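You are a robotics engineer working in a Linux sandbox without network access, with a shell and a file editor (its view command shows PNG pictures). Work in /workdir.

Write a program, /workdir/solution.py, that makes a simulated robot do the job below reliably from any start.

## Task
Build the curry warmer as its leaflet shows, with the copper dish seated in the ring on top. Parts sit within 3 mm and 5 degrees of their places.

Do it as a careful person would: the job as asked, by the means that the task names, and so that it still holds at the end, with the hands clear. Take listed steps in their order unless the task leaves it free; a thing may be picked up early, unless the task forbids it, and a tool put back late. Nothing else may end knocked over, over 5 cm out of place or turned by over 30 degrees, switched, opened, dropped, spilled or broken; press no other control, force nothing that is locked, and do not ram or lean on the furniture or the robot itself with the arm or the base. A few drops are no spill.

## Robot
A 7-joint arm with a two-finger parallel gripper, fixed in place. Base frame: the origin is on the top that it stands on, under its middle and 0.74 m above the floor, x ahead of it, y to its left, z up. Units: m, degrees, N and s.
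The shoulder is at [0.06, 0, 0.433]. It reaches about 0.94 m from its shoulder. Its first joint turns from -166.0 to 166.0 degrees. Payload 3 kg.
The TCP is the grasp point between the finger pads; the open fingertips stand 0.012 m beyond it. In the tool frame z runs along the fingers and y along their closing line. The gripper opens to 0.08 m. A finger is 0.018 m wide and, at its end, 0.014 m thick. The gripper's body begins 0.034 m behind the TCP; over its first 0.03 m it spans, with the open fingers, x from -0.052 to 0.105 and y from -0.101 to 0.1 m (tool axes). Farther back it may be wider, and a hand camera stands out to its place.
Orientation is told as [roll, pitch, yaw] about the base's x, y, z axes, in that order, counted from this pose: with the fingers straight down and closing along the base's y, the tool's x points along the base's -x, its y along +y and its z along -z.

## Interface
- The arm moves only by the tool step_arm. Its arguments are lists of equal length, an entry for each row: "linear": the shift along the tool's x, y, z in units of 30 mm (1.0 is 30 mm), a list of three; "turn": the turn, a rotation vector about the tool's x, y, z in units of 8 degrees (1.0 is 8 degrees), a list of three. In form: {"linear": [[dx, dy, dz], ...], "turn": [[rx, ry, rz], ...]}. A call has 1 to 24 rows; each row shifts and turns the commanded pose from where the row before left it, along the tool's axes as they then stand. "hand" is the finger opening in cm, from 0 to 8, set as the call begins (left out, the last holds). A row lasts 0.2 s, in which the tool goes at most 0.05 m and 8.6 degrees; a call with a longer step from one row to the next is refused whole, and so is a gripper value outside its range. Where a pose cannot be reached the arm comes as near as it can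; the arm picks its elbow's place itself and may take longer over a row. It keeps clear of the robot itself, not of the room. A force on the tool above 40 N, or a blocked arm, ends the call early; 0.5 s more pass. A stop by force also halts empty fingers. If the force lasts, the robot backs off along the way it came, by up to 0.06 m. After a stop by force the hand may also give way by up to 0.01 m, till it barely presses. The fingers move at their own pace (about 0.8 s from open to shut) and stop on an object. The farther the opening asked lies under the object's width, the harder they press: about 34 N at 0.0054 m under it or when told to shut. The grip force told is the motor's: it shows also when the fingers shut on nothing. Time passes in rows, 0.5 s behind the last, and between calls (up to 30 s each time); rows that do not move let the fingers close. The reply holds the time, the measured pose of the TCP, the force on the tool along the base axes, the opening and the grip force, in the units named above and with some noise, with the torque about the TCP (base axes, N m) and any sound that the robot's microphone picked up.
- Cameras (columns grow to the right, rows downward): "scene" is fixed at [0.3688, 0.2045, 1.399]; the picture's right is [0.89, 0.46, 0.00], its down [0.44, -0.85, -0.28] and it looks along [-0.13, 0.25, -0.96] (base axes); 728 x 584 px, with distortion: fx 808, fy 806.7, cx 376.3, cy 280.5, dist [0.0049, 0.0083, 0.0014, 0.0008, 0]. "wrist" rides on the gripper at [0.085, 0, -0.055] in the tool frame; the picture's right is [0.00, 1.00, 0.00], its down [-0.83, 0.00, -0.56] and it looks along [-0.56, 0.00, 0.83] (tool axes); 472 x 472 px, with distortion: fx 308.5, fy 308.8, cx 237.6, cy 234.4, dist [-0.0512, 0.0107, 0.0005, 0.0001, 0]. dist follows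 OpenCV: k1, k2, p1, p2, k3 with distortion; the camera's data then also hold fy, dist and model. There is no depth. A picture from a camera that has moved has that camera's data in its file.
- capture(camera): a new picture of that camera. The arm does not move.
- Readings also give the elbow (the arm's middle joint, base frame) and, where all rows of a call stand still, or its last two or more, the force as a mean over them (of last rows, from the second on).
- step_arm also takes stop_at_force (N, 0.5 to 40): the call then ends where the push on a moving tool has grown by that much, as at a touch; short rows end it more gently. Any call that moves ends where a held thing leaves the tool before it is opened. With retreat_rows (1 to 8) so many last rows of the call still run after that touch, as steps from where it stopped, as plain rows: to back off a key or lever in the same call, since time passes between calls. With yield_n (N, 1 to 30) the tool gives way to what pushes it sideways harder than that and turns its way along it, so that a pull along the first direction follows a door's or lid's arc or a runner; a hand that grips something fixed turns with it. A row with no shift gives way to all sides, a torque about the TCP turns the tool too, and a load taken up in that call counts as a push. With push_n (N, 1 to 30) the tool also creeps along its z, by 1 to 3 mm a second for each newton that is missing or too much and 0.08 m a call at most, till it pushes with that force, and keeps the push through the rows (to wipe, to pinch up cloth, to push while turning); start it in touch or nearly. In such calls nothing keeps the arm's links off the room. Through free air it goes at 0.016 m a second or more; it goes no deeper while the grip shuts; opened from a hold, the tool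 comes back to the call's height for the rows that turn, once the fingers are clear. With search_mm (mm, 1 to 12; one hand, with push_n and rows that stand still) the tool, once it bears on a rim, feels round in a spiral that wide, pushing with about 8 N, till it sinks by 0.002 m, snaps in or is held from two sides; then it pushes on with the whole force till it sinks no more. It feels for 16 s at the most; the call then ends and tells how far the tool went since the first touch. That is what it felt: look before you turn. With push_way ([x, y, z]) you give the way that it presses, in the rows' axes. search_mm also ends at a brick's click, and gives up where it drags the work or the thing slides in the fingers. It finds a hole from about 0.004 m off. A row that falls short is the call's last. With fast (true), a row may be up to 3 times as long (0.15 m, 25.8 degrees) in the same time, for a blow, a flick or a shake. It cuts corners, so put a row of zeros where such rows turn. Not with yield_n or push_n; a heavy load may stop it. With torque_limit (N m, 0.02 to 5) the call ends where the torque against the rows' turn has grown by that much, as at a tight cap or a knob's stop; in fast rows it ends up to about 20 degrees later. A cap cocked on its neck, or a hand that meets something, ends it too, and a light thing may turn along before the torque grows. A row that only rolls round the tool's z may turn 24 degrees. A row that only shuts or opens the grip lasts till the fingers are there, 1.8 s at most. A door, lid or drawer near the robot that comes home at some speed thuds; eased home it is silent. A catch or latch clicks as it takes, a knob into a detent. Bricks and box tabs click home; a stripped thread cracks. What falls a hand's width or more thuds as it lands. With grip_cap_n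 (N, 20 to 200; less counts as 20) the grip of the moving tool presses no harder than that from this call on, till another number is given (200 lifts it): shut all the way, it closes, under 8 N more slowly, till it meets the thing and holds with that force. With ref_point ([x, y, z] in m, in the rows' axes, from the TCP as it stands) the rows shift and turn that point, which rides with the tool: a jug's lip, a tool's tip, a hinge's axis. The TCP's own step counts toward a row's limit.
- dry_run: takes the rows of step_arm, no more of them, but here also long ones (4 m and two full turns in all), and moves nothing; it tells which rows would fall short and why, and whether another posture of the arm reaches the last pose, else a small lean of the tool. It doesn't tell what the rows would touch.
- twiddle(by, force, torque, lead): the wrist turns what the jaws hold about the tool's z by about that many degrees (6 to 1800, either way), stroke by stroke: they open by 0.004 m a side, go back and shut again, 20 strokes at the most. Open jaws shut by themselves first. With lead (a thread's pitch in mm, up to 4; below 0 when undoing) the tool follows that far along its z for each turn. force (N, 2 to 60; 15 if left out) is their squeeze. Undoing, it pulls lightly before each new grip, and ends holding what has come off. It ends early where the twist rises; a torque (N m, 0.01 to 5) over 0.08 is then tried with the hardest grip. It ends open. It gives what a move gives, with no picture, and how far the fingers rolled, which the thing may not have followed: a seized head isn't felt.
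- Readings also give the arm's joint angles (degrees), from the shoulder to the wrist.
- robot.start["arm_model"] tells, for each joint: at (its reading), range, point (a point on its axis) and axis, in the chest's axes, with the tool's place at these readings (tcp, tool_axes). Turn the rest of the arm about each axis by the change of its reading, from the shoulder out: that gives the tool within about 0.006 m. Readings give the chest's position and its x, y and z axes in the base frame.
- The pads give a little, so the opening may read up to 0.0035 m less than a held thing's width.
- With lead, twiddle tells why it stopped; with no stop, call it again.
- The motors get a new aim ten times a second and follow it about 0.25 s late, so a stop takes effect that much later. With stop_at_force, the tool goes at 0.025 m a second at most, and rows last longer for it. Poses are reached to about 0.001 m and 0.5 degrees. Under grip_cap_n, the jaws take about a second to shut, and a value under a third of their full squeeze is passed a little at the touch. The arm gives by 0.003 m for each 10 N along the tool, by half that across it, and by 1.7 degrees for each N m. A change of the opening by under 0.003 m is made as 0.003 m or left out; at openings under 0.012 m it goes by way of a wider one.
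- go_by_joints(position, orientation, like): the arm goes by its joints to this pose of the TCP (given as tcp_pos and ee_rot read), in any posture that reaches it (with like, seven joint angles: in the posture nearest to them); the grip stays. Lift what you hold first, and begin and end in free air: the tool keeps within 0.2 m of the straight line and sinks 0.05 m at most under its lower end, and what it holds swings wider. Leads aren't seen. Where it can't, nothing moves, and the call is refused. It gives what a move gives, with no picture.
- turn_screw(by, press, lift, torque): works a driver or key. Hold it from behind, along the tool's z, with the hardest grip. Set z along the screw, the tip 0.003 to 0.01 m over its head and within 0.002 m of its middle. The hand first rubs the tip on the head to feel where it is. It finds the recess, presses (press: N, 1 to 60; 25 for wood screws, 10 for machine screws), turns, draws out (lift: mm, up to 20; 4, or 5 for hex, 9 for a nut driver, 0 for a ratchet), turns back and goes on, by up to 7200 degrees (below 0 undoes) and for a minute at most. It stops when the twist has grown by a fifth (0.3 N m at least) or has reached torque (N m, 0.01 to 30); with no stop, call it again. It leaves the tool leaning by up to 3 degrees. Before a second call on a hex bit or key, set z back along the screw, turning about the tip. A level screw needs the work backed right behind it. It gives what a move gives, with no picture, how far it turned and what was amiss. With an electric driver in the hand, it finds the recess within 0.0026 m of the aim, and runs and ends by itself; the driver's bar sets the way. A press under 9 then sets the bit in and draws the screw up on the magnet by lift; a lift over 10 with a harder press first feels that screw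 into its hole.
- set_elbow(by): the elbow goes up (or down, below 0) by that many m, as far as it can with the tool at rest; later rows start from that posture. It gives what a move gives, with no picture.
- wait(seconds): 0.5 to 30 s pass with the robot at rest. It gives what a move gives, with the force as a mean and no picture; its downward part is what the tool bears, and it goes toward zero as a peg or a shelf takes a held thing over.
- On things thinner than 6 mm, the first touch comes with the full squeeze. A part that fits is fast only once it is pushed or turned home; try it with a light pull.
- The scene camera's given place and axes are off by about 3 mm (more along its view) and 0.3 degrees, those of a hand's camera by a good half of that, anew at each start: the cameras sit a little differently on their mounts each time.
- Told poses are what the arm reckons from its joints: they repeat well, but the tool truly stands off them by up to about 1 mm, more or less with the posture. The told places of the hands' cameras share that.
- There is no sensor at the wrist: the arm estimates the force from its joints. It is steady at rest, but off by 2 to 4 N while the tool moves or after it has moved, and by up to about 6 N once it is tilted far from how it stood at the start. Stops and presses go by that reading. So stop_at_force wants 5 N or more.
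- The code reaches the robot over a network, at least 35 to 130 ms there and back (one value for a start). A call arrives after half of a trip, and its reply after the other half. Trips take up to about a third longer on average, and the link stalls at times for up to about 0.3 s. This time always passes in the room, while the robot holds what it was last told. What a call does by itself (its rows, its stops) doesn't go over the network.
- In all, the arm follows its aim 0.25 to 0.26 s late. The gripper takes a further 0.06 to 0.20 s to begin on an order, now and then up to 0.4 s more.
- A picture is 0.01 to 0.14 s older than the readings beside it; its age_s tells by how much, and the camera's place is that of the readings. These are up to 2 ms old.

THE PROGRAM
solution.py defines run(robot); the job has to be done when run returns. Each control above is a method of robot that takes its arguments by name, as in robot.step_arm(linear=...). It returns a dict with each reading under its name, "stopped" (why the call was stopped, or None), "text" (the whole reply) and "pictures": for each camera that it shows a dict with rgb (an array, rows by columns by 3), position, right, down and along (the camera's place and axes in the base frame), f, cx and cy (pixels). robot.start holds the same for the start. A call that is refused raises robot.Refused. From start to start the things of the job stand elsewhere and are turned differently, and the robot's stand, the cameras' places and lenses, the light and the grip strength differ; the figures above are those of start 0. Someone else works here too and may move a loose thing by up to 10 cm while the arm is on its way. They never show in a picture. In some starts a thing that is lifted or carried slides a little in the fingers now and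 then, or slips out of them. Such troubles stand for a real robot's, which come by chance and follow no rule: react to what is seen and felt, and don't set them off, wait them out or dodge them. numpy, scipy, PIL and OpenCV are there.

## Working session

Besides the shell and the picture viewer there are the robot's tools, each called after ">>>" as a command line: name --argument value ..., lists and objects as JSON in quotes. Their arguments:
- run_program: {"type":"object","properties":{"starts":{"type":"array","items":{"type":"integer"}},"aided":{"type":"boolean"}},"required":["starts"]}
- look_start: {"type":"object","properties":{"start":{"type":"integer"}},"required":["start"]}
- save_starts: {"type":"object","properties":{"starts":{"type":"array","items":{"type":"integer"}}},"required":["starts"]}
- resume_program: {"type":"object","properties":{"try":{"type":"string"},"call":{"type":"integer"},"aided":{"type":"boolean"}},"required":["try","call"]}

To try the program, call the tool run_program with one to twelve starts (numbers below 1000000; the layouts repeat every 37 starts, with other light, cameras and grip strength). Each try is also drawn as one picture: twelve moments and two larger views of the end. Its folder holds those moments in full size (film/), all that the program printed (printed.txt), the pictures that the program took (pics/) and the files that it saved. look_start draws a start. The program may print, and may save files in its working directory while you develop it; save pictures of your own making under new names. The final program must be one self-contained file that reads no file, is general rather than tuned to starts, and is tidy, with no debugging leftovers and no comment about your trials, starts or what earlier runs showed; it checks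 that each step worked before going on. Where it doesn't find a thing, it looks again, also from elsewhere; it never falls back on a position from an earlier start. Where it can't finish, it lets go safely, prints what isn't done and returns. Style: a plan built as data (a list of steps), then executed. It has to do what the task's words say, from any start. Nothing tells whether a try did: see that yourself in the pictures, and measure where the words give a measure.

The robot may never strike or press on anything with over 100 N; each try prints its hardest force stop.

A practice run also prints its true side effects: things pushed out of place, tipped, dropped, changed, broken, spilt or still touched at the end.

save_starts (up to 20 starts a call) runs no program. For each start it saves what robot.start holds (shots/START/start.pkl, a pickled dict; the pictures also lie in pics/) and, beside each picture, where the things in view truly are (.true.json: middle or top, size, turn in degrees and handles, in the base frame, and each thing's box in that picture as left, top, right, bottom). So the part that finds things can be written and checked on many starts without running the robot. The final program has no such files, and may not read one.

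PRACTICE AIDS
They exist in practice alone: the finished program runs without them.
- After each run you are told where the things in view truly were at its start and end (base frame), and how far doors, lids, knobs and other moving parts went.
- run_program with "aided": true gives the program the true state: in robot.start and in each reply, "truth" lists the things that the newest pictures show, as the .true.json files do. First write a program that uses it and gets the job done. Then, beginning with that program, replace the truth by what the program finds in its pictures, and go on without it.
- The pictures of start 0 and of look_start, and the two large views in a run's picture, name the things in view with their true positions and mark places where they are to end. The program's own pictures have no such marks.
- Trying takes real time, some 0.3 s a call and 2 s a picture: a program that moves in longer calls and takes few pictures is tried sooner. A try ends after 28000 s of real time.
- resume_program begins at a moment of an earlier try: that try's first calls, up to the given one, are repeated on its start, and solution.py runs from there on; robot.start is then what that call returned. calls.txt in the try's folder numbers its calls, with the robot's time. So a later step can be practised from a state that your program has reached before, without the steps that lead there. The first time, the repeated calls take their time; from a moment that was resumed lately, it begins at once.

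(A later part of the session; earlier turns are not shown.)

```bash
cd /workdir && cat src/45_eyes.py; cat dev/hooks.py; cat dev/sum.py; cat dev/tr.sh; cat dev/mk.sh
```

```text
# ---------------------------------------------------------------- finding the things

def stances(heights, tilts=(0,), radius=0.0, yaws=(0,)):
    """Poses of a thing that lies flat at one of the heights, or leans on something with its lowest edge there."""
    return [pose((0, 0, height + radius * np.sin(np.radians(tilt))), yaw, tilt)
            for height in heights for tilt in tilts for yaw in (range(0, 360, 45) if tilt else yaws)]


AS_LAID_OUT = {
    "leaflet": stances([0], yaws=range(0, 360, 4)),
    "base": stances([0]),
    "ring": stances([REST_H]),
    "dish": stances([0]),
    "tealight": stances([0]),
    "row": stances([0], yaws=range(0, 180, 4)),
}
ANYHOW = {
    **AS_LAID_OUT,
    "tealight": stances([0, 0.007, 0.014, 0.021, 0.03]) + stances([0], [35], TEALIGHT_R),
    "post": stances([BASE_H + POST_HALF, PEG_END]) + [
        pose((0, 0, height), yaw, tilt) for height, tilt in [(POST_R, 90), (0.017, 70), (0.026, 90), (0.028, 50), (0.034, 70)]
        for yaw in range(0, 180 if tilt == 90 else 360, 15)],
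    "ring": stances([0, REST_H, 0.028, RING_SEAT, RING_SEAT + RING_H]) + stances([0], [10, 20, 32], RING_R),
    "dish": stances([0, 0.018, RING_SEAT, RING_SEAT + RING_H]) + stances([0, RING_SEAT], [12, 25], RING_BORE),
}
LEAST_COLOURS = {"base": 0.1, "ring": 0.1, "dish": 0.1, "tealight": 0.6, "post": 0.2, "row": 0.3}
LEAST_EDGES = {"base": 0.6, "ring": 0.62, "dish": 0.6, "tealight": 0.72, "post": 0.58, "row": 0.58}
VIEW_DISTANCE = {"base": 0.2, "ring": 0.21, "dish": 0.26, "tealight": 0.18, "post": 0.17, "row": 0.22}
FREE, LEVEL, SLIGHT = (0.01, 0.01, 0.01, 10, 10, 5), (0.01, 0.01, 0.002, 0, 0, 5), (0.002, 0.002, 0.0005, 0, 0, 0.7)


def upright(frame):
    return pose(frame[:3, 3], yaw_of(frame))


def along_axis(frame):
    """A post's frame, turned about its axis till y is level, with z not pointing down."""
    x, y, z = frame[:3, 2] * (1 if frame[2, 2] >= 0 else -1)
    return pose(frame[:3, 3], np.degrees(np.arctan2(y, x)), np.degrees(np.arccos(min(z, 1))))


class Eyes:
    """Keeps the list of things in step with what the cameras show."""

    def __init__(self, arm, mover, things):
        self.arm, self.mover, self.things = arm, mover, things
        self.cameras = {"scene": Camera(), "wrist": Camera()}
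        scene = self.shoot("scene").frame
        middle = bearing(pose(scene[:3, 3] - scene[:3, 2] * scene[2, 3] / scene[2, 2]))
        self.lookouts = cycle([[(middle + turn, pitch) for turn in turns]
                               for turns, pitch in [((-30, 0, 30, 62), 22), ((72, 45, 15, -15, -48), 42)]])

    def shoot(self, camera="wrist"):
        self.arm.settle()
        shot = self.arm.robot.capture(camera=camera)["pictures"][camera]
        picture = Picture(shot, self.cameras[camera], self.arm.pose, self.arm.opening)
        if camera == "scene":
            picture.clear = picture.without(arm_clouds(self.mover.kinematics, self.arm.joints, self.arm.pose))
        return picture

    def overview(self):
        """Pictures of the whole table by both cameras in turn, from other places than the time before."""
        pictures = []
        for toward, pitch in next(self.lookouts):
            with suppress(NoWay):
                self.mover.look_out(toward, pitch)
            pictures += [self.shoot(), self.shoot("scene")]
        return pictures

    def close_ups(self, thing, count):
        pictures = []
        while len(pictures) < count:
            self.mover.view(thing, VIEW_DISTANCE[thing.kind], pictures)
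            pictures.append(self.shoot())
        return pictures

    def known(self, thing):
        """The things whose pixels say nothing about this one."""
        return [other for other in other_than(self.things, thing)
                if other.kind in ("robot", "leaflet", "dish") or other is self.arm.held
                or main_colour(other.kind) == main_colour(thing.kind)]

    def guesses(self, thing, ways, middle, reach, pictures, most):
        found = likely_poses(thing.kind, ways[thing.kind], middle, reach, pictures, self.known(thing))
        return [frame for frame, _ in islice(found, most)]

    def survey(self):
        """Finds all things, measures the cameras' mounts, and returns the base."""
        def shows_close_up(thing):
            return self.recognise(thing, self.close_ups(thing, 2))

        self.things[:] = of_kind(self.things, "robot")
        pictures = self.overview()
        self.spot("leaflet", pictures, lambda leaflet: distance_to([leaflet], np.r_[SHOULDER, 0.1]) > 0.3, 30)
        base = self.spot("base", pictures, lambda thing: self.calibrate(thing, pictures[1::2]))
        for kind in ("dish", "ring", "tealight", "tealight"):
            self.spot(kind, pictures, lambda thing: self.refine(thing, pictures, LEVEL) > 0.05 or shows_close_up(thing))
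        row = self.spot("row", pictures, shows_close_up)
        self.things.remove(row)
        self.things += [Thing("holder", row.pose), *[Thing("post", row.pose @ pose(at)) for at in HOLDER_PLACES]]
        self.things += [Thing("rest", raised(ring.pose, -ring.pose[2, 3])) for ring in of_kind(self.things, "ring")]
        self.orient_rest(pictures)
        return base

    def spot(self, kind, pictures, holds_true, most=4):
        """Adds a thing of this kind at the likeliest pose on the whole table that holds true."""
        thing = Thing(kind, pose())
        for thing.pose in self.guesses(thing, AS_LAID_OUT, SHOULDER, 0.95, pictures, most):
            with suppress(NoWay):
                if holds_true(thing):
                    self.things.append(thing)
                    return thing
        raise Trouble(f"the {kind} is not to be seen")

    def calibrate(self, base, scene_pictures):
        """Fits the base together with the wrist camera's mount, and then the scene camera's mount to the base."""
        pictures = self.close_ups(base, 3)
        on_table, mount = (0.01, 0.01, 0.0003, 0, 0, 5), (0.003, 0.003, 0.003, 0.1, 0.1, 0.1)
        for base.pose in self.guesses(base, AS_LAID_OUT, base.pose[:3, 3], 0.04, pictures, 1):
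            fit(base, pictures, self.things, on_table, reach=0.01, camera_freedom=mount)
        turn_to_marks(base, pictures)
        if self.merit(base, pictures, fit(base, pictures, self.things, on_table, reach=0.003, camera_freedom=mount)) < 0.08:
            self.cameras["wrist"].mount = np.eye(4)
            return False
        fit(base, scene_pictures, self.things, np.zeros(6), reach=0.015, camera_freedom=(*mount[:3], 0.5, 0.5, 0.1))
        return True

    def orient_rest(self, pictures):
        """The ring's holes leave open which way the rails of its rest run; their edges tell."""
        for rest in of_kind(self.things, "rest"):
            both = [Thing("rest", rest.pose @ pose(yaw=turn)) for turn in (0, 90)]
            rest.pose = max(both, key=lambda trial: fit(trial, pictures, other_than(self.things, rest), SLIGHT)).pose

    def refine(self, thing, pictures, freedom):
        """Fits the thing to the pictures from a rough pose. Returns how well it then shows: above 0 is good."""
        others = other_than(self.things, thing)
        fit(thing, pictures, others, freedom, reach=0.8 * LOOKS[thing.kind].grid)
        if thing.kind == "post":
            thing.pose = along_axis(thing.pose)
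        if tilt_of(thing.pose) < {"post": 12, "tealight": 5}.get(thing.kind, 2.5):
            thing.pose, freedom = upright(thing.pose), LEVEL
        if thing.kind in ("base", "ring", "dish"):
            turn_to_marks(thing, pictures)
        return self.merit(thing, pictures, fit(thing, pictures, others, freedom, reach=0.003))

    def colours(self, thing, pictures):
        clear = [picture.beside(self.known(thing)) for picture in pictures]
        return float(colour_score(LOOKS[thing.kind].patches, thing.pose, pictures, clear))

    def merit(self, thing, pictures, edge):
        return edge - LEAST_EDGES[thing.kind] + min(self.colours(thing, pictures) - LEAST_COLOURS[thing.kind], 0)

    def recognise(self, thing, pictures):
        """Measures the thing in close-ups, at or near its last place. Returns whether it is there."""
        before, results = thing.pose, []
        for guess in [before, *self.guesses(thing, ANYHOW, before[:3, 3], 0.06, pictures, 3)]:
            for freedom in [LEVEL] * int(tilt_of(guess) < 2) + [FREE] * (thing.kind in KINDS):
                thing.pose = upright(guess) if freedom is LEVEL else guess
                merit = self.refine(thing, pictures, freedom)
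                if all(apart(thing.pose, twin.pose) > 0.01 for twin in of_kind(self.known(thing), thing.kind)):
                    results.append((merit, thing.pose))
        merit, thing.pose = max([(0, before), *results], key=lambda result: result[0])
        return merit > 0

    def locate(self, thing):
        """Measures the thing from close by, after a search if it has left its place. Returns the close-ups."""
        before, tried = thing.pose, []
        for thing.pose in chain([before], self.search(thing)):
            if sum(apart(thing.pose, frame) < 0.02 for frame in tried) < 2:
                tried.append(thing.pose)
                with suppress(NoWay):
                    pictures = self.close_ups(thing, 2 if len(tried) < 3 else 3)
                    if self.recognise(thing, pictures):
                        return pictures
            thing.pose = before
        raise Trouble(f"the {thing.kind} is not to be found")

    def search(self, thing):
        """Places where the thing may be, seen from over its last place first and from all round the table then."""
        middle = thing.pose[:3, 3]
        with suppress(NoWay):
            self.mover.view(thing, 0.4, [])
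            yield from self.guesses(thing, ANYHOW, middle, 0.25, [self.shoot(), self.shoot("scene")], 2)
        yield from self.guesses(thing, ANYHOW, middle, 0.5, self.overview(), 5)

    def confirm(self, thing, pictures):
        """Corrects the thing's pose by pictures from close by. Returns False if they show it to be gone."""
        before, others = thing.pose, other_than(self.things, thing)
        if sum(len(visible_edges(thing, picture, others)[0]) for picture in pictures) < 25:
            return True
        edge = fit(thing, pictures, others, SLIGHT, about=upright(before), reach=0.003)
        if edge > LEAST_EDGES[thing.kind] - 0.1 and apart(before, thing.pose) < 0.005:
            return True
        thing.pose = before
        return False

    def keep_track(self, loose):
        """Follows, by the scene camera, loose things that someone has moved."""
        picture = self.shoot("scene")
        for thing in of_kind(loose, "tealight", "ring", "dish"):
            bare = colour_score([("wood", 1, LOOKS[thing.kind].patches[0][2])], thing.pose, [picture], [picture.clear])
            if bare > 0.3:
                stance = shifted(thing.pose, (*-thing.pose[:2, 3], 0))
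                found = likely_poses(thing.kind, [stance], thing.pose[:3, 3], 0.13, [picture], self.known(thing))
                for frame, score in islice(found, 1):
                    if score > 0.7:
                        thing.pose = frame

    def measure_grip(self, picture):
        """Finds how the part now sits between the fingers: it may have slid down, and swung as well."""
        part, tool, results = self.arm.held, self.arm.pose, []
        play = KINDS[part.kind].play
        usual = [(yaw, 0, 0) for yaw in ((0, -6, 6) if part.kind == "dish" else (0,))]
        unusual = product([0], range(-32, 33, 8), (0, -7, 7) if part.kind in ("ring", "dish") else (0,))
        for turns, enough in (usual, LEAST_EDGES[part.kind] + 0.08), (unusual, 0.48):
            for turn, slide in product(turns, np.arange(0, 0.028, 0.003)):
                trial = Thing(part.kind, tool @ pose((0, 0, 0), *turn) @ inv(tool) @ raised(part.pose, -slide))
                edge = fit(trial, [picture], [], play, about=tool, reach=0.0025)
                results.append((edge - 2 * apart(trial.pose, part.pose), trial))
            merit, best = max(results, key=lambda result: result[0])
            if merit > enough:
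                fit(best, [picture], [], play, about=tool, reach=0.001)
                part.pose, self.arm.grip = best.pose, inv(best.pose) @ tool
                return
        raise Trouble("the part cannot be made out between the fingers")




# ======== development hooks (not part of the final program)
np.set_printoptions(suppress=True)
import pickle as _pk, time as _time, traceback as _tb
_LOG=open('log.txt','w')
def dbg(*a):
    print(*[np.round(x,4) if isinstance(x,(np.ndarray,float)) else x for x in a],file=_LOG,flush=True)
class _Spy:
    STD={'stopped','text','time_s','tcp_pos','ee_rot','contact_force','ft_torque','opening','grasp_force','joint angles','elbow',"joints allow a turn about the tool's z of",'chest position','chest axes','truth','pictures','mean force','stops so far'}
    def __init__(s,r):
        s.r=r; s.start=r.start; s.Refused=r.Refused; s.last=r.start; s.n=0; s.verbose=False; s.shots=[]; s.truth=r.start.get('truth')
        for c,p in r.start['pictures'].items(): s.keep(c,p,r.start)
    def keep(s,c,p,o):
        tag='/'.join(f.name for f in _tb.extract_stack() if f.filename.endswith('solution.py') and f.name not in ('run','_run','f','keep','shoot','build','do','persist','<lambda>','fit_part','w'))
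        q=dict(p); q['rgb']=cv2.imencode('.png',p['rgb'])[1]
        s.shots.append(dict(cam=c,pic=q,truth=o.get('truth'),tag=tag,call=s.n,state={k:s.last[k] for k in ('tcp_pos','ee_rot','opening','joint angles')}))
        dbg('  #%d PIC %d'%(s.n,len(s.shots)-1),c,tag)
    def __getattr__(s,name):
        def f(**k):
            s.n+=1
            try: o=getattr(s.r,name)(**k)
            except s.Refused as e: dbg('  #%d'%s.n,name,'REFUSED',e); raise
            if name=='capture': s.truth=o.get('truth'); s.keep(k['camera'],o['pictures'][k['camera']],o)
            elif name=='dry_run': dbg('  #%d dry'%s.n,o['text'][:150])
            else:
                s.last=o
                if name!='wait' or s.verbose: dbg('  #%d'%s.n,name,len(k.get('linear',[])) or '',{a:b for a,b in k.items() if a in ('hand','stop_at_force','push_n','search_mm')} or '',o['tcp_pos'],o['ee_rot'],'F',o['contact_force'],o['opening'],o['grasp_force'],[round(j) for j in o['joint angles']],o['time_s'],(o['stopped'] or '')[:90],{a:str(b)[:110] for a,b in o.items() if a not in s.STD and not a.startswith('stopped')} or '')
            s.verbose='stop_at_force' in k
            return o
        return f
_NAMES={'base':'warmer base','post':'brass post','tealight':'red tealight','ring':'top ring','dish':'copper curry dish','holder':'post holder','row':'post holder','rest':'ring rest','leaflet':'curry warmer leaflet'}
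_SPY=[None]
def _err(t):
    tr=[x for sh in _SPY[0].shots[::-1][:12] for x in (sh['truth'] or []) if x['name']==_NAMES.get(t.kind)]
    c=placed(t.pose,[(0,.0965*(t.kind=='leaflet'),{'base':.009,'tealight':.0085,'ring':.004,'dish':.0325,'holder':.009,'row':.009,'rest':.007,'leaflet':.1325}.get(t.kind,0))])[0]
    me='%s at %s yaw %.1f tilt %.1f'%(t.kind,np.round(t.pose[:3,3],4),yaw_of(t.pose),tilt_of(t.pose))
    if not tr: return me
    x=min(tr[:{'post':4,'tealight':2}.get(t.kind,1)*(4 if t.kind in('post','tealight') else 1)],key=lambda x:norm(c-x['centre']))
    return me+' ERR %s trueyaw %s tilt %s'%(np.round((c-x['centre'])*1e3,1),x['yaw'],x['tilt'])
def _wrap(cls,name,after):
    g=getattr(cls,name)
    def w(s,*a,**k):
        r=g(s,*a,**k); after(s,r,*a); return r
    setattr(cls,name,w)
_fit=fit; _E=[0]
def fit(*a,**k):
    _E.append(_fit(*a,**k)); return _E[-1]
_lp=likely_poses
def likely_poses(kind,*a):
    r=list(islice(_lp(kind,*a),30)); dbg('   likely',kind,[(np.round(f[:3,3],3).tolist(),round(float(tilt_of(f))),round(float(s),2)) for f,s in r[:3]]); return r
_wrap(Eyes,'merit',lambda s,r,t,P,e:dbg('   merit %s edge %.2f colour %.2f'%(t.kind,e,s.colours(t,P)),t.pose[:3,3],round(tilt_of(t.pose))))
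_wrap(Eyes,'recognise',lambda s,r,t,P:dbg('RECOGNISE',r,_err(t)))
_wrap(Eyes,'confirm',lambda s,r,t,P:dbg('CONFIRM',r,'%.2f'%_E[-1],_err(t)))
_wrap(Eyes,'measure_grip',lambda s,r,P:dbg('GRIP %.2f'%_E[-1],np.round(s.arm.grip[:3,3]*1e3,1),_err(s.arm.held)))
_wrap(Eyes,'survey',lambda s,r:[dbg('SURVEY',_err(t)) for t in s.things]+[dbg('MOUNT',s.cameras['wrist'].mount[:3,3]*1e3)])
_wrap(Builder,'is_seated',lambda s,r,st,t:dbg('SEATED',r,np.round(((inv(s.base.pose)@t.pose)[:3,3]-st.seat)*1e3,1)) if aside(t.pose,s.base.pose)<.08 else 0)
_wrap(Builder,'set_in',lambda s,r,st:dbg('SETIN',np.round(((inv(s.base.pose)@s.arm.held.pose)[:3,3]-st.seat)*1e3,1)))
def _final(s,r,st):
    tr=[x for sh in _SPY[0].shots[::-1][:2] for x in (sh['truth'] or [])]; b=[x for x in tr if x['name']=='warmer base']; c=[x for x in tr if x['name']==_NAMES[st.kind]]
    if b and c:
        B=pose((*b[0]['centre'][:2],0),yaw_of(s.base.pose)+wrapped(b[0]['yaw']-yaw_of(s.base.pose),180)); seat=placed(B,[st.seat])[0]+UP*{'tealight':.008,'ring':.004,'dish':.032}.get(st.kind,0)
        x=min(c,key=lambda x:norm(seat-x['centre'])); dbg('FINAL',st.kind,'%.1f'%(1e3*norm(seat-x['centre'])),'%.0f'%({'ring':abs(wrapped(x['yaw']-b[0]['yaw'],90)),'dish':abs(wrapped(x['yaw']-b[0]['yaw'],180))}.get(st.kind,0)+min(x['tilt'],180-x['tilt'])))
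_wrap(Builder,'do',_final)
_wrap(Builder,'make_room',lambda s,r,t:dbg('MADE ROOM'))
_fp=Builder.fit_part
def _fit_part(s,step,part):
    dbg('STEP',step.name)
    try: return _fp(s,step,part)
    except Trouble as e: dbg('TROUBLE',e); raise
_fit_part.__code__=_fit_part.__code__.replace(co_name='w'); Builder.fit_part=_fit_part
_run=run
def run(robot):
    spy=_SPY[0]=_Spy(robot); t=_time.time()
    try: _run(spy)
    finally:
        dbg('real time',_time.time()-t,'cpu',_time.process_time())
        for c in ('wrist','scene'): spy.capture(camera=c)
        _pk.dump(spy.shots,open('shots.pkl','wb'))
import sys,glob,re
for d in sorted(glob.glob(f'runs/{sys.argv[1]}_*')):
    L=open(d+'/log.txt').read().splitlines()
    f=[l.split()[1:] for l in L if l.startswith('FINAL')]
    g={}
    for l in L:
        if l.startswith('GRIP'): k=re.search(r'\] (\w+) at',l)[1]; g[k[0]]=min(g.get(k[0],1),float(l.split()[1]))
    n=[]; 
    for l in L:
        if l.startswith('STEP'): n.append(0)
        if 'PIC' in l and 'line_up' in l: n[-1]+=1
    print(d[9:],' '.join(f'{k[0]}{a}'+(f'/{b}' if b!='0' else '') for k,a,b in f),'| grip',' '.join(f'{v:.2f}'[1:] for v in g.values()),'| lineups',''.join(str(min(x,9)) for x in n),'| notrec',sum(l.startswith('RECOGNISE False') for l in L),'notconf',sum(l.startswith('CONFIRM False') for l in L),'short',sum('fall short' in l for l in L),'ref',sum('REFUSED' in l for l in L))
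# usage: tr.sh RUN N WIDTH : N telling lines before each TROUBLE
grep -v '^  #[0-9]* \(dry\|go_by\|wait\)\|  likely\|  merit' runs/$1/log.txt | sed "s/ trueyaw [-0-9.]*//; s/\[[-0-9, ]*\] [0-9.]* / /; s/step_arm/s/; s/{'stop_at_force'/{f/; s/00000000*[0-9]//" | cut -c1-${3:-150} | grep -B${2:-6} -m${4:-3} TROUBLE
cd /workdir; cat src/*.py "$@" > solution.py; python -m py_compile solution.py; wc -l solution.py
```

```bash
cd /workdir && cat runs/013_start19/printed.txt; grep -n 'STEP\|GRIP\|SETIN\|SEATED\|TROUBLE\|FINAL' runs/013_start19/log.txt | cut -c1-170 | sed -n '1,12p;30,80p'
```

```text
tealight 2: the part is no longer where it was seen
top ring: the part does not sit in its place
copper dish: the part has left the fingers
copper dish: the part has left the fingers
The curry warmer is built.
60:STEP tealight 1
90:GRIP 0.88 [ 1.2 -0.2 18.2] tealight at [0.4537 0.2338 0.0482] yaw 33.5 tilt 0.6 ERR [-3.2 -0.2 -0.3] trueyaw 31.0 tilt 1
95:GRIP 0.89 [ 1.3 -0.4 18.7] tealight at [0.4546 0.2334 0.0297] yaw 34.0 tilt 0.1 ERR [-3.4 -0.6 -0.8] trueyaw 32.0 tilt 1
105:GRIP 0.89 [ 1.7 -0.5 18.6] tealight at [0.455  0.2337 0.0302] yaw 33.9 tilt 0.5 ERR [-3.1 -0.2 -0.3] trueyaw 32.0 tilt 1
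115:GRIP 0.89 [ 1.6 -0.6 18.8] tealight at [0.4549 0.2343 0.0299] yaw 33.4 tilt 0.0 ERR [-3.1  0.3 -0.6] trueyaw 32.0 tilt 1
125:GRIP 0.89 [ 1.6 -0.9 19. ] tealight at [0.4549 0.2343 0.0303] yaw 33.9 tilt 1.4 ERR [-3.3  0.3 -0.2] trueyaw 32.0 tilt 1
135:GRIP 0.88 [ 1.7 -1.1 18.7] tealight at [0.4551 0.2339 0.031 ] yaw 33.9 tilt 1.0 ERR [-3.  -0.1  0.5] trueyaw 32.0 tilt 1
141:SETIN [-1.3  0.8  1.9]
159:SEATED True [-0.3  0.4 -0.6]
160:FINAL tealight 0.4 0
161:STEP tealight 2
182:TROUBLE the part is no longer where it was seen
365:FINAL post 0.7 0
366:STEP post 3
398:GRIP 0.74 [-0.1  0.2 14.9] post at [0.5212 0.1796 0.0929] yaw 3.3 tilt 0.6 ERR [-1.8 -1.4 -0.1] trueyaw 33.0 tilt 0
403:GRIP 0.79 [ 0.   0.4 14.9] post at [0.5205 0.1804 0.0667] yaw 3.8 tilt 0.2 ERR [-1.5 -1.6 -0.3] trueyaw 34.0 tilt 1
409:SETIN [-0.2 -0.4  0.9]
426:SEATED True [ 0.1 -0.3 -0.7]
427:FINAL post 0.6 0
428:STEP post 4
488:GRIP 0.73 [-0.3 -0.7 14.1] post at [0.5308 0.2717 0.0892] yaw 93.6 tilt 0.4 ERR [-1.2 -1.3  0.2] trueyaw 78.0 tilt 0
493:GRIP 0.72 [ 0.  -0.6 13.9] post at [0.5316 0.2688 0.0669] yaw 93.6 tilt 0.3 ERR [-1.4 -2.2 -0.1] trueyaw 78.0 tilt 0
499:SETIN [ 0.2 -0.1  1. ]
517:SEATED True [ 0.5  0.2 -0.9]
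518:FINAL post 0.6 0
519:STEP top ring
547:GRIP 0.62 [ 0.1 63.   2.9] ring at [0.48   0.2291 0.1101] yaw 174.1 tilt 2.4 ERR [-2.1 -0.9 -0.9] trueyaw -2.0 tilt 2
552:GRIP 0.65 [ 1.7 63.   3. ] ring at [0.4805 0.2315 0.0962] yaw 174.7 tilt 0.4 ERR [-1.5 -0.5 -0.8] trueyaw -3.0 tilt 1
558:SETIN [1.  0.1 3. ]
575:SEATED False [ 2.1 -0.9  3.3]
576:TROUBLE the part does not sit in its place
580:STEP top ring
594:SEATED False [ 2.3 -0.7  3.4]
610:GRIP 0.77 [64.6  0.6  1.6] ring at [0.4802 0.2298 0.0956] yaw -6.6 tilt 0.2 ERR [-1.8 -1.2 -0.4] trueyaw -7.0 tilt 0
616:SETIN [ 0.4 -0.4  0.4]
633:SEATED True [ 0.2 -0.1 -0.3]
634:FINAL ring 0.0 1
635:STEP copper dish
662:TROUBLE the part has left the fingers
666:STEP copper dish
694:TROUBLE the part has left the fingers
698:STEP copper dish
742:GRIP 0.73 [20.3 70.4 42.8] dish at [0.4856 0.2281 0.1099] yaw -2.2 tilt 1.4 ERR [ 1.1 -2.5 -0.6] trueyaw 176.0 tilt 2
747:GRIP 0.80 [20.5 70.7 41.4] dish at [0.478  0.2324 0.1147] yaw -8.8 tilt 0.8 ERR [-1.4 -1.8  0.2] trueyaw 171.0 tilt 1
752:GRIP 0.79 [20.5 70.7 41.4] dish at [0.4807 0.2291 0.0951] yaw -7.1 tilt 0.1 ERR [-1.3 -1.9  0.6] trueyaw 173.0 tilt 0
758:SETIN [-0.5  0.1 -0.4]
775:SEATED True [-1.1 -0.3 -1. ]
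776:FINAL dish 1.0 0
```

>>> run_program --starts '[47,50,51,52,53,54,55,57,59,61,62,65]' --aided true

```text
start 47: the program ran to its end; ended at 571 s after 436 calls; force stops 0; side effects: none; picture: runs/014_start47/film.png
truly, at the start (base frame, m): warmer base middle [0.671, 0.122, 0.009], turned 132.0 degrees; brass post middle [0.418, 0.288, 0.047], turned -3.0 degrees; brass post middle [0.462, 0.287, 0.047], turned -3.0 degrees; brass post middle [0.506, 0.285, 0.047], turned -3.0 degrees; brass post middle [0.55, 0.283, 0.047], turned -3.0 degrees; red tealight middle [0.331, 0.175, 0.008], turned -159.0 degrees; red tealight middle [0.65, 0.386, 0.008], turned 123.0 degrees; top ring middle [0.352, 0.43, 0.018], turned -6.0 degrees; copper curry dish middle [0.801, 0.395, 0.032], turned 97.0 degrees; post holder middle [0.484, 0.286, 0.009], turned -3.0 degrees
truly, at the end (base frame, m): warmer base middle [0.671, 0.122, 0.009], turned 132.0 degrees; brass post middle [0.667, 0.058, 0.047], turned -27.0 degrees; brass post middle [0.607, 0.126, 0.047], turned -22.0 degrees; top ring middle [0.671, 0.122, 0.08], turned -49.0 degrees; copper curry dish middle [0.671, 0.122, 0.11], turned 131.0 degrees
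tealight 2: the part is no longer where it was seen
The curry warmer is built.

start 50: the program ran to its end; ended at 549 s after 411 calls; force stops 0; side effects: none; picture: runs/014_start50/film.png
truly, at the start (base frame, m): warmer base middle [0.336, 0.458, 0.009], turned -3.0 degrees; brass post middle [0.085, 0.249, 0.047], turned 35.0 degrees; brass post middle [0.12, 0.275, 0.047], turned 35.0 degrees; brass post middle [0.156, 0.3, 0.047], turned 35.0 degrees; brass post middle [0.192, 0.326, 0.047], turned 35.0 degrees; red tealight middle [0.111, 0.562, 0.008], turned -79.0 degrees; red tealight middle [0.159, 0.509, 0.008], turned -55.0 degrees; top ring middle [-0.014, 0.447, 0.018], turned 54.0 degrees; copper curry dish middle [0.246, 0.711, 0.032], turned 52.0 degrees; ring rest middle [-0.014, 0.447, 0.007], turned 54.0 degrees; post holder middle [0.138, 0.287, 0.009], turned 35.0 degrees; mill drawer middle [-0.051, 0.176, 0.018], turned 45.0 degrees; curry warmer leaflet middle [-0.018, 0.791, 0.133], turned 47.0 degrees
truly, at the end (base frame, m): warmer base middle [0.336, 0.458, 0.009], turned -3.0 degrees; brass post middle [0.289, 0.415, 0.047], turned 2.0 degrees; top ring middle [0.337, 0.459, 0.08], turned -3.0 degrees; copper curry dish middle [0.336, 0.459, 0.11], turned -3.0 degrees; post holder middle [0.135, 0.288, 0.009], turned 36.0 degrees
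The curry warmer is built.

start 51: the program ran to its end; ended at 573 s after 420 calls; force stops 0; side effects: none; picture: runs/014_start51/film.png
truly, at the start (base frame, m): warmer base middle [0.549, -0.135, 0.009], turned -51.0 degrees; brass post middle [0.271, 0.013, 0.047], turned -66.0 degrees; brass post middle [0.288, -0.027, 0.047], turned -66.0 degrees; brass post middle [0.306, -0.067, 0.047], turned -66.0 degrees; brass post middle [0.324, -0.108, 0.047], turned -66.0 degrees; red tealight middle [0.419, -0.279, 0.008], turned -92.0 degrees; red tealight middle [0.692, -0.065, 0.008], turned -91.0 degrees; top ring middle [0.393, 0.096, 0.018], turned -41.0 degrees; copper curry dish middle [0.684, -0.309, 0.032], turned -121.0 degrees; ring rest middle [0.393, 0.096, 0.007], turned -41.0 degrees; curry warmer leaflet middle [0.858, 0.003, 0.133], turned -45.0 degrees; post holder middle [0.297, -0.047, 0.009], turned -66.0 degrees; mill parts rest middle [0.283, 0.276, 0.007], turned -45.0 degrees; red crank middle [0.285, 0.273, 0.025], turned -45.0 degrees; bridge bar middle [0.244, 0.237, 0.018], turned -45.0 degrees; nylon washer middle [0.304, 0.34, 0.016], turned -45.0 degrees
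truly, at the end (base frame, m): warmer base middle [0.549, -0.135, 0.009], turned -51.0 degrees; brass post middle [0.541, -0.199, 0.047], turned -69.0 degrees; brass post middle [0.485, -0.128, 0.047], turned -58.0 degrees; top ring middle [0.549, -0.135, 0.08], turned -52.0 degrees; copper curry dish middle [0.548, -0.134, 0.11], turned 128.0 degrees; post holder middle [0.297, -0.046, 0.009], turned -66.0 degrees
The curry warmer is built.

start 52: the program ran to its end; ended at 790 s after 573 calls; force stops 0; side effects: none; picture: runs/014_start52/film.png
truly, at the start (base frame, m): warmer base middle [0.462, -0.278, 0.009], turned 48.0 degrees; brass post middle [0.292, -0.089, 0.047], turned -41.0 degrees; brass post middle [0.326, -0.118, 0.047], turned -41.0 degrees; brass post middle [0.359, -0.147, 0.047], turned -41.0 degrees; brass post middle [0.392, -0.175, 0.047], turned -41.0 degrees; red tealight middle [0.56, -0.051, 0.008], turned -131.0 degrees; red tealight middle [0.682, -0.098, 0.008], turned 151.0 degrees; top ring middle [0.383, 0.028, 0.018], turned -29.0 degrees; copper curry dish middle [0.691, -0.363, 0.032], turned 11.0 degrees; post holder middle [0.342, -0.132, 0.009], turned -41.0 degrees; ring rest middle [0.383, 0.028, 0.007], turned -29.0 degrees; curry warmer leaflet middle [0.779, 0.095, 0.133], turned -45.0 degrees
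truly, at the end (base frame, m): warmer base middle [0.462, -0.278, 0.009], turned 48.0 degrees; brass post middle [0.465, -0.342, 0.047], turned -56.0 degrees; brass post middle [0.399, -0.281, 0.047], turned -51.0 degrees; top ring middle [0.463, -0.279, 0.08], turned -42.0 degrees; copper curry dish middle [0.463, -0.278, 0.11], turned 47.0 degrees; post holder middle [0.343, -0.129, 0.009], turned -41.0 degrees
top ring: the part does not go into its seat
The curry warmer is built.

start 53: the program ran to its end; ended at 553 s after 416 calls; force stops 0; side effects: none; picture: runs/014_start53/film.png
truly, at the start (base frame, m): warmer base middle [0.119, -0.477, 0.009], turned -32.0 degrees; brass post middle [0.222, -0.138, 0.047], turned -112.0 degrees; brass post middle [0.206, -0.179, 0.047], turned -112.0 degrees; brass post middle [0.189, -0.22, 0.047], turned -112.0 degrees; brass post middle [0.173, -0.261, 0.047], turned -112.0 degrees; red tealight middle [0.464, -0.376, 0.008], turned 137.0 degrees; red tealight middle [0.336, -0.126, 0.008], turned 27.0 degrees; top ring middle [0.425, -0.25, 0.018], turned -90.0 degrees; copper curry dish middle [0.376, -0.603, 0.032], turned 115.0 degrees; ring rest middle [0.425, -0.25, 0.007], turned -90.0 degrees; red crank middle [0.395, 0.041, 0.025], turned -90.0 degrees; mill parts rest middle [0.395, 0.045, 0.007], turned -90.0 degrees; bridge bar middle [0.34, 0.045, 0.018], turned -90.0 degrees; nylon washer middle [0.455, 0.075, 0.016], turned -90.0 degrees; post holder middle [0.198, -0.199, 0.009], turned -112.0 degrees; curry warmer leaflet middle [0.628, -0.452, 0.133], turned -90.0 degrees
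truly, at the end (base frame, m): warmer base middle [0.119, -0.477, 0.009], turned -32.0 degrees; brass post middle [0.057, -0.491, 0.047], turned -178.0 degrees; brass post middle [0.104, -0.414, 0.047], turned -132.0 degrees; top ring middle [0.119, -0.476, 0.08], turned -122.0 degrees; copper curry dish middle [0.118, -0.476, 0.11], turned 148.0 degrees
The curry warmer is built.

start 54: the program ran to its end; ended at 538 s after 404 calls; force stops 0; side effects: none; picture: runs/014_start54/film.png
truly, at the start (base frame, m): warmer base middle [0.314, -0.498, 0.009], turned 175.0 degrees; brass post middle [0.232, -0.199, 0.047], turned -86.0 degrees; brass post middle [0.235, -0.243, 0.047], turned -86.0 degrees; brass post middle [0.238, -0.287, 0.047], turned -86.0 degrees; brass post middle [0.241, -0.331, 0.047], turned -86.0 degrees; red tealight middle [0.176, -0.531, 0.008], turned 68.0 degrees; red tealight middle [0.451, -0.493, 0.008], turned 119.0 degrees; top ring middle [0.396, -0.313, 0.018], turned -95.0 degrees; copper curry dish middle [0.337, -0.735, 0.032], turned -59.0 degrees; post holder middle [0.237, -0.265, 0.009], turned -86.0 degrees
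truly, at the end (base frame, m): warmer base middle [0.314, -0.498, 0.009], turned 175.0 degrees; brass post middle [0.265, -0.54, 0.047], turned -95.0 degrees; brass post middle [0.272, -0.449, 0.047], turned -102.0 degrees; top ring middle [0.314, -0.498, 0.08], turned -95.0 degrees; copper curry dish middle [0.316, -0.498, 0.11], turned -2.0 degrees; post holder middle [0.234, -0.266, 0.009], turned -86.0 degrees
The curry warmer is built.

start 55: the program ran to its end; ended at 535 s after 404 calls; force stops 0; side effects: none; picture: runs/014_start55/film.png
truly, at the start (base frame, m): warmer base middle [0.483, -0.241, 0.009], turned 133.0 degrees; brass post middle [0.323, 0.0, 0.047], turned -14.0 degrees; brass post middle [0.366, -0.01, 0.047], turned -14.0 degrees; brass post middle [0.409, -0.02, 0.047], turned -14.0 degrees; brass post middle [0.452, -0.031, 0.047], turned -14.0 degrees; red tealight middle [0.319, -0.169, 0.008], turned -121.0 degrees; red tealight middle [0.565, -0.086, 0.008], turned -147.0 degrees; top ring middle [0.513, 0.089, 0.018], turned -45.0 degrees; copper curry dish middle [0.669, -0.388, 0.032], turned -170.0 degrees
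truly, at the end (base frame, m): warmer base middle [0.483, -0.241, 0.009], turned 133.0 degrees; brass post middle [0.419, -0.24, 0.047], turned -71.0 degrees; top ring middle [0.483, -0.242, 0.08], turned -47.0 degrees; copper curry dish middle [0.483, -0.241, 0.11], turned 133.0 degrees
The curry warmer is built.

start 57: the program ran to its end; ended at 945 s after 750 calls; force stops 0; side effects: none; picture: runs/014_start57/film.png
truly, at the start (base frame, m): warmer base middle [0.149, 0.62, 0.009], turned 34.0 degrees; brass post middle [0.118, 0.263, 0.047], turned 56.0 degrees; brass post middle [0.143, 0.3, 0.047], turned 56.0 degrees; brass post middle [0.167, 0.336, 0.047], turned 56.0 degrees; brass post middle [0.192, 0.373, 0.047], turned 56.0 degrees; red tealight middle [-0.093, 0.422, 0.008], turned -125.0 degrees; red tealight middle [0.066, 0.342, 0.008], turned 176.0 degrees; top ring middle [-0.013, 0.506, 0.018], turned 45.0 degrees; copper curry dish middle [0.379, 0.75, 0.032], turned 6.0 degrees; nylon washer middle [-0.269, 0.304, 0.016], turned 45.0 degrees; red crank middle [-0.203, 0.285, 0.025], turned 45.0 degrees; mill parts rest middle [-0.205, 0.283, 0.007], turned 45.0 degrees; ring rest middle [-0.013, 0.506, 0.007], turned 45.0 degrees; bridge bar middle [-0.166, 0.244, 0.018], turned 45.0 degrees; curry warmer leaflet middle [-0.033, 0.773, 0.133], turned 45.0 degrees; spice mill leaflet middle [-0.536, 0.282, 0.133], turned 45.0 degrees
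truly, at the end (base frame, m): warmer base middle [0.149, 0.62, 0.009], turned 34.0 degrees; brass post middle [0.234, 0.472, 0.007], turned 0.0 degrees; brass post middle [0.087, 0.632, 0.047], turned 66.0 degrees; brass post middle [0.212, 0.608, 0.047], turned 11.0 degrees; brass post middle [0.137, 0.557, 0.047], turned 42.0 degrees; red tealight middle [0.126, 0.605, 0.021], turned -131.0 degrees; red tealight middle [0.172, 0.636, 0.021], turned -140.0 degrees; top ring middle [-0.013, 0.506, 0.018], turned 45.0 degrees; copper curry dish middle [0.379, 0.75, 0.032], turned 6.0 degrees; post holder middle [0.154, 0.318, 0.009], turned 55.0 degrees
post 4: the part has left the fingers
post 4: there is no way to carry the part
post 4: the part does not go into its seat
post 4: the part does not go into its seat
post 4: the hand cannot get at the post
post 4: the hand cannot get at the post
post 4: the hand cannot get at the post
post 4: the hand cannot get at the post
Not done: post 4, top ring, copper dish (post 4 failed 8 times).

start 59: the program ran to its end; ended at 535 s after 407 calls; force stops 0; side effects: none; picture: runs/014_start59/film.png
truly, at the start (base frame, m): warmer base middle [0.108, -0.578, 0.009], turned 175.0 degrees; brass post middle [0.226, -0.23, 0.047], turned -94.0 degrees; brass post middle [0.223, -0.274, 0.047], turned -94.0 degrees; brass post middle [0.22, -0.318, 0.047], turned -94.0 degrees; brass post middle [0.217, -0.362, 0.047], turned -94.0 degrees; red tealight middle [0.243, -0.57, 0.008], turned -59.0 degrees; red tealight middle [0.091, -0.286, 0.008], turned 27.0 degrees; top ring middle [0.355, -0.368, 0.018], turned -97.0 degrees; copper curry dish middle [0.336, -0.759, 0.032], turned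 -79.0 degrees; ring rest middle [0.355, -0.368, 0.007], turned -97.0 degrees; post holder middle [0.221, -0.296, 0.009], turned -94.0 degrees; curry warmer leaflet middle [0.57, -0.563, 0.133], turned -91.0 degrees; bridge bar middle [0.29, -0.055, 0.018], turned -90.0 degrees; red crank middle [0.345, -0.059, 0.025], turned -90.0 degrees; mill parts rest middle [0.345, -0.055, 0.007], turned -90.0 degrees; mill drawer middle [0.16, -0.089, 0.018], turned -90.0 degrees
truly, at the end (base frame, m): warmer base middle [0.108, -0.578, 0.009], turned 175.0 degrees; brass post middle [0.157, -0.537, 0.047], turned -135.0 degrees; brass post middle [0.066, -0.529, 0.047], turned -100.0 degrees; top ring middle [0.107, -0.578, 0.08], turned -95.0 degrees; copper curry dish middle [0.109, -0.578, 0.11], turned -5.0 degrees; post holder middle [0.225, -0.296, 0.009], turned -92.0 degrees
The curry warmer is built.

start 61: the program ran to its end; ended at 560 s after 406 calls; force stops 0; side effects: none; picture: runs/014_start61/film.png
truly, at the start (base frame, m): warmer base middle [0.229, 0.437, 0.009], turned 126.0 degrees; brass post middle [-0.023, 0.287, 0.047], turned 46.0 degrees; brass post middle [0.007, 0.319, 0.047], turned 46.0 degrees; brass post middle [0.037, 0.351, 0.047], turned 46.0 degrees; brass post middle [0.068, 0.382, 0.047], turned 46.0 degrees; red tealight middle [0.034, 0.632, 0.008], turned 150.0 degrees; red tealight middle [-0.004, 0.563, 0.008], turned -93.0 degrees; top ring middle [-0.09, 0.42, 0.018], turned 70.0 degrees; copper curry dish middle [0.315, 0.649, 0.032], turned 137.0 degrees; post holder middle [0.022, 0.335, 0.009], turned 46.0 degrees; ring rest middle [-0.09, 0.42, 0.007], turned 70.0 degrees
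truly, at the end (base frame, m): warmer base middle [0.229, 0.437, 0.009], turned 126.0 degrees; brass post middle [0.239, 0.5, 0.047], turned 30.0 degrees; brass post middle [0.292, 0.426, 0.047], turned 41.0 degrees; brass post middle [0.219, 0.373, 0.047], turned 3.0 degrees; top ring middle [0.229, 0.436, 0.08], turned 36.0 degrees; copper curry dish middle [0.229, 0.435, 0.11], turned 128.0 degrees; post holder middle [0.027, 0.334, 0.009], turned 46.0 degrees
The curry warmer is built.

start 62: the program ran to its end; ended at 512 s after 402 calls; force stops 0; side effects: none; picture: runs/014_start62/film.png
truly, at the start (base frame, m): warmer base middle [0.281, 0.45, 0.009], turned 32.0 degrees; brass post middle [0.019, 0.314, 0.047], turned 40.0 degrees; brass post middle [0.053, 0.343, 0.047], turned 40.0 degrees; brass post middle [0.086, 0.371, 0.047], turned 40.0 degrees; brass post middle [0.12, 0.4, 0.047], turned 40.0 degrees; red tealight middle [0.198, 0.561, 0.008], turned -82.0 degrees; red tealight middle [0.024, 0.593, 0.008], turned 119.0 degrees; top ring middle [-0.065, 0.403, 0.018], turned 47.0 degrees; copper curry dish middle [0.158, 0.712, 0.032], turned -144.0 degrees; post holder middle [0.069, 0.357, 0.009], turned 40.0 degrees; ring rest middle [-0.065, 0.403, 0.007], turned 47.0 degrees
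truly, at the end (base frame, m): warmer base middle [0.281, 0.45, 0.009], turned 32.0 degrees; brass post middle [0.219, 0.464, 0.047], turned 40.0 degrees; brass post middle [0.267, 0.388, 0.047], turned 3.0 degrees; top ring middle [0.281, 0.45, 0.08], turned 33.0 degrees; copper curry dish middle [0.281, 0.451, 0.11], turned -147.0 degrees
The curry warmer is built.

start 65: the program ran to its end; ended at 534 s after 406 calls; force stops 0; side effects: none; picture: runs/014_start65/film.png
truly, at the start (base frame, m): warmer base middle [0.612, -0.085, 0.009], turned -44.0 degrees; brass post middle [0.298, -0.123, 0.047], turned -61.0 degrees; brass post middle [0.319, -0.161, 0.047], turned -61.0 degrees; brass post middle [0.341, -0.2, 0.047], turned -61.0 degrees; brass post middle [0.362, -0.238, 0.047], turned -61.0 degrees; red tealight middle [0.362, -0.03, 0.008], turned -141.0 degrees; red tealight middle [0.487, -0.256, 0.008], turned 90.0 degrees; top ring middle [0.513, 0.088, 0.018], turned -45.0 degrees; copper curry dish middle [0.718, -0.305, 0.032], turned 170.0 degrees; post holder middle [0.33, -0.181, 0.009], turned -61.0 degrees; ring rest middle [0.513, 0.088, 0.007], turned -45.0 degrees
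truly, at the end (base frame, m): warmer base middle [0.612, -0.085, 0.009], turned -44.0 degrees; brass post middle [0.613, -0.149, 0.047], turned -39.0 degrees; brass post middle [0.548, -0.087, 0.047], turned -53.0 degrees; top ring middle [0.612, -0.085, 0.08], turned -44.0 degrees; copper curry dish middle [0.612, -0.084, 0.11], turned 136.0 degrees; post holder middle [0.329, -0.182, 0.009], turned -61.0 degrees
The curry warmer is built.
```

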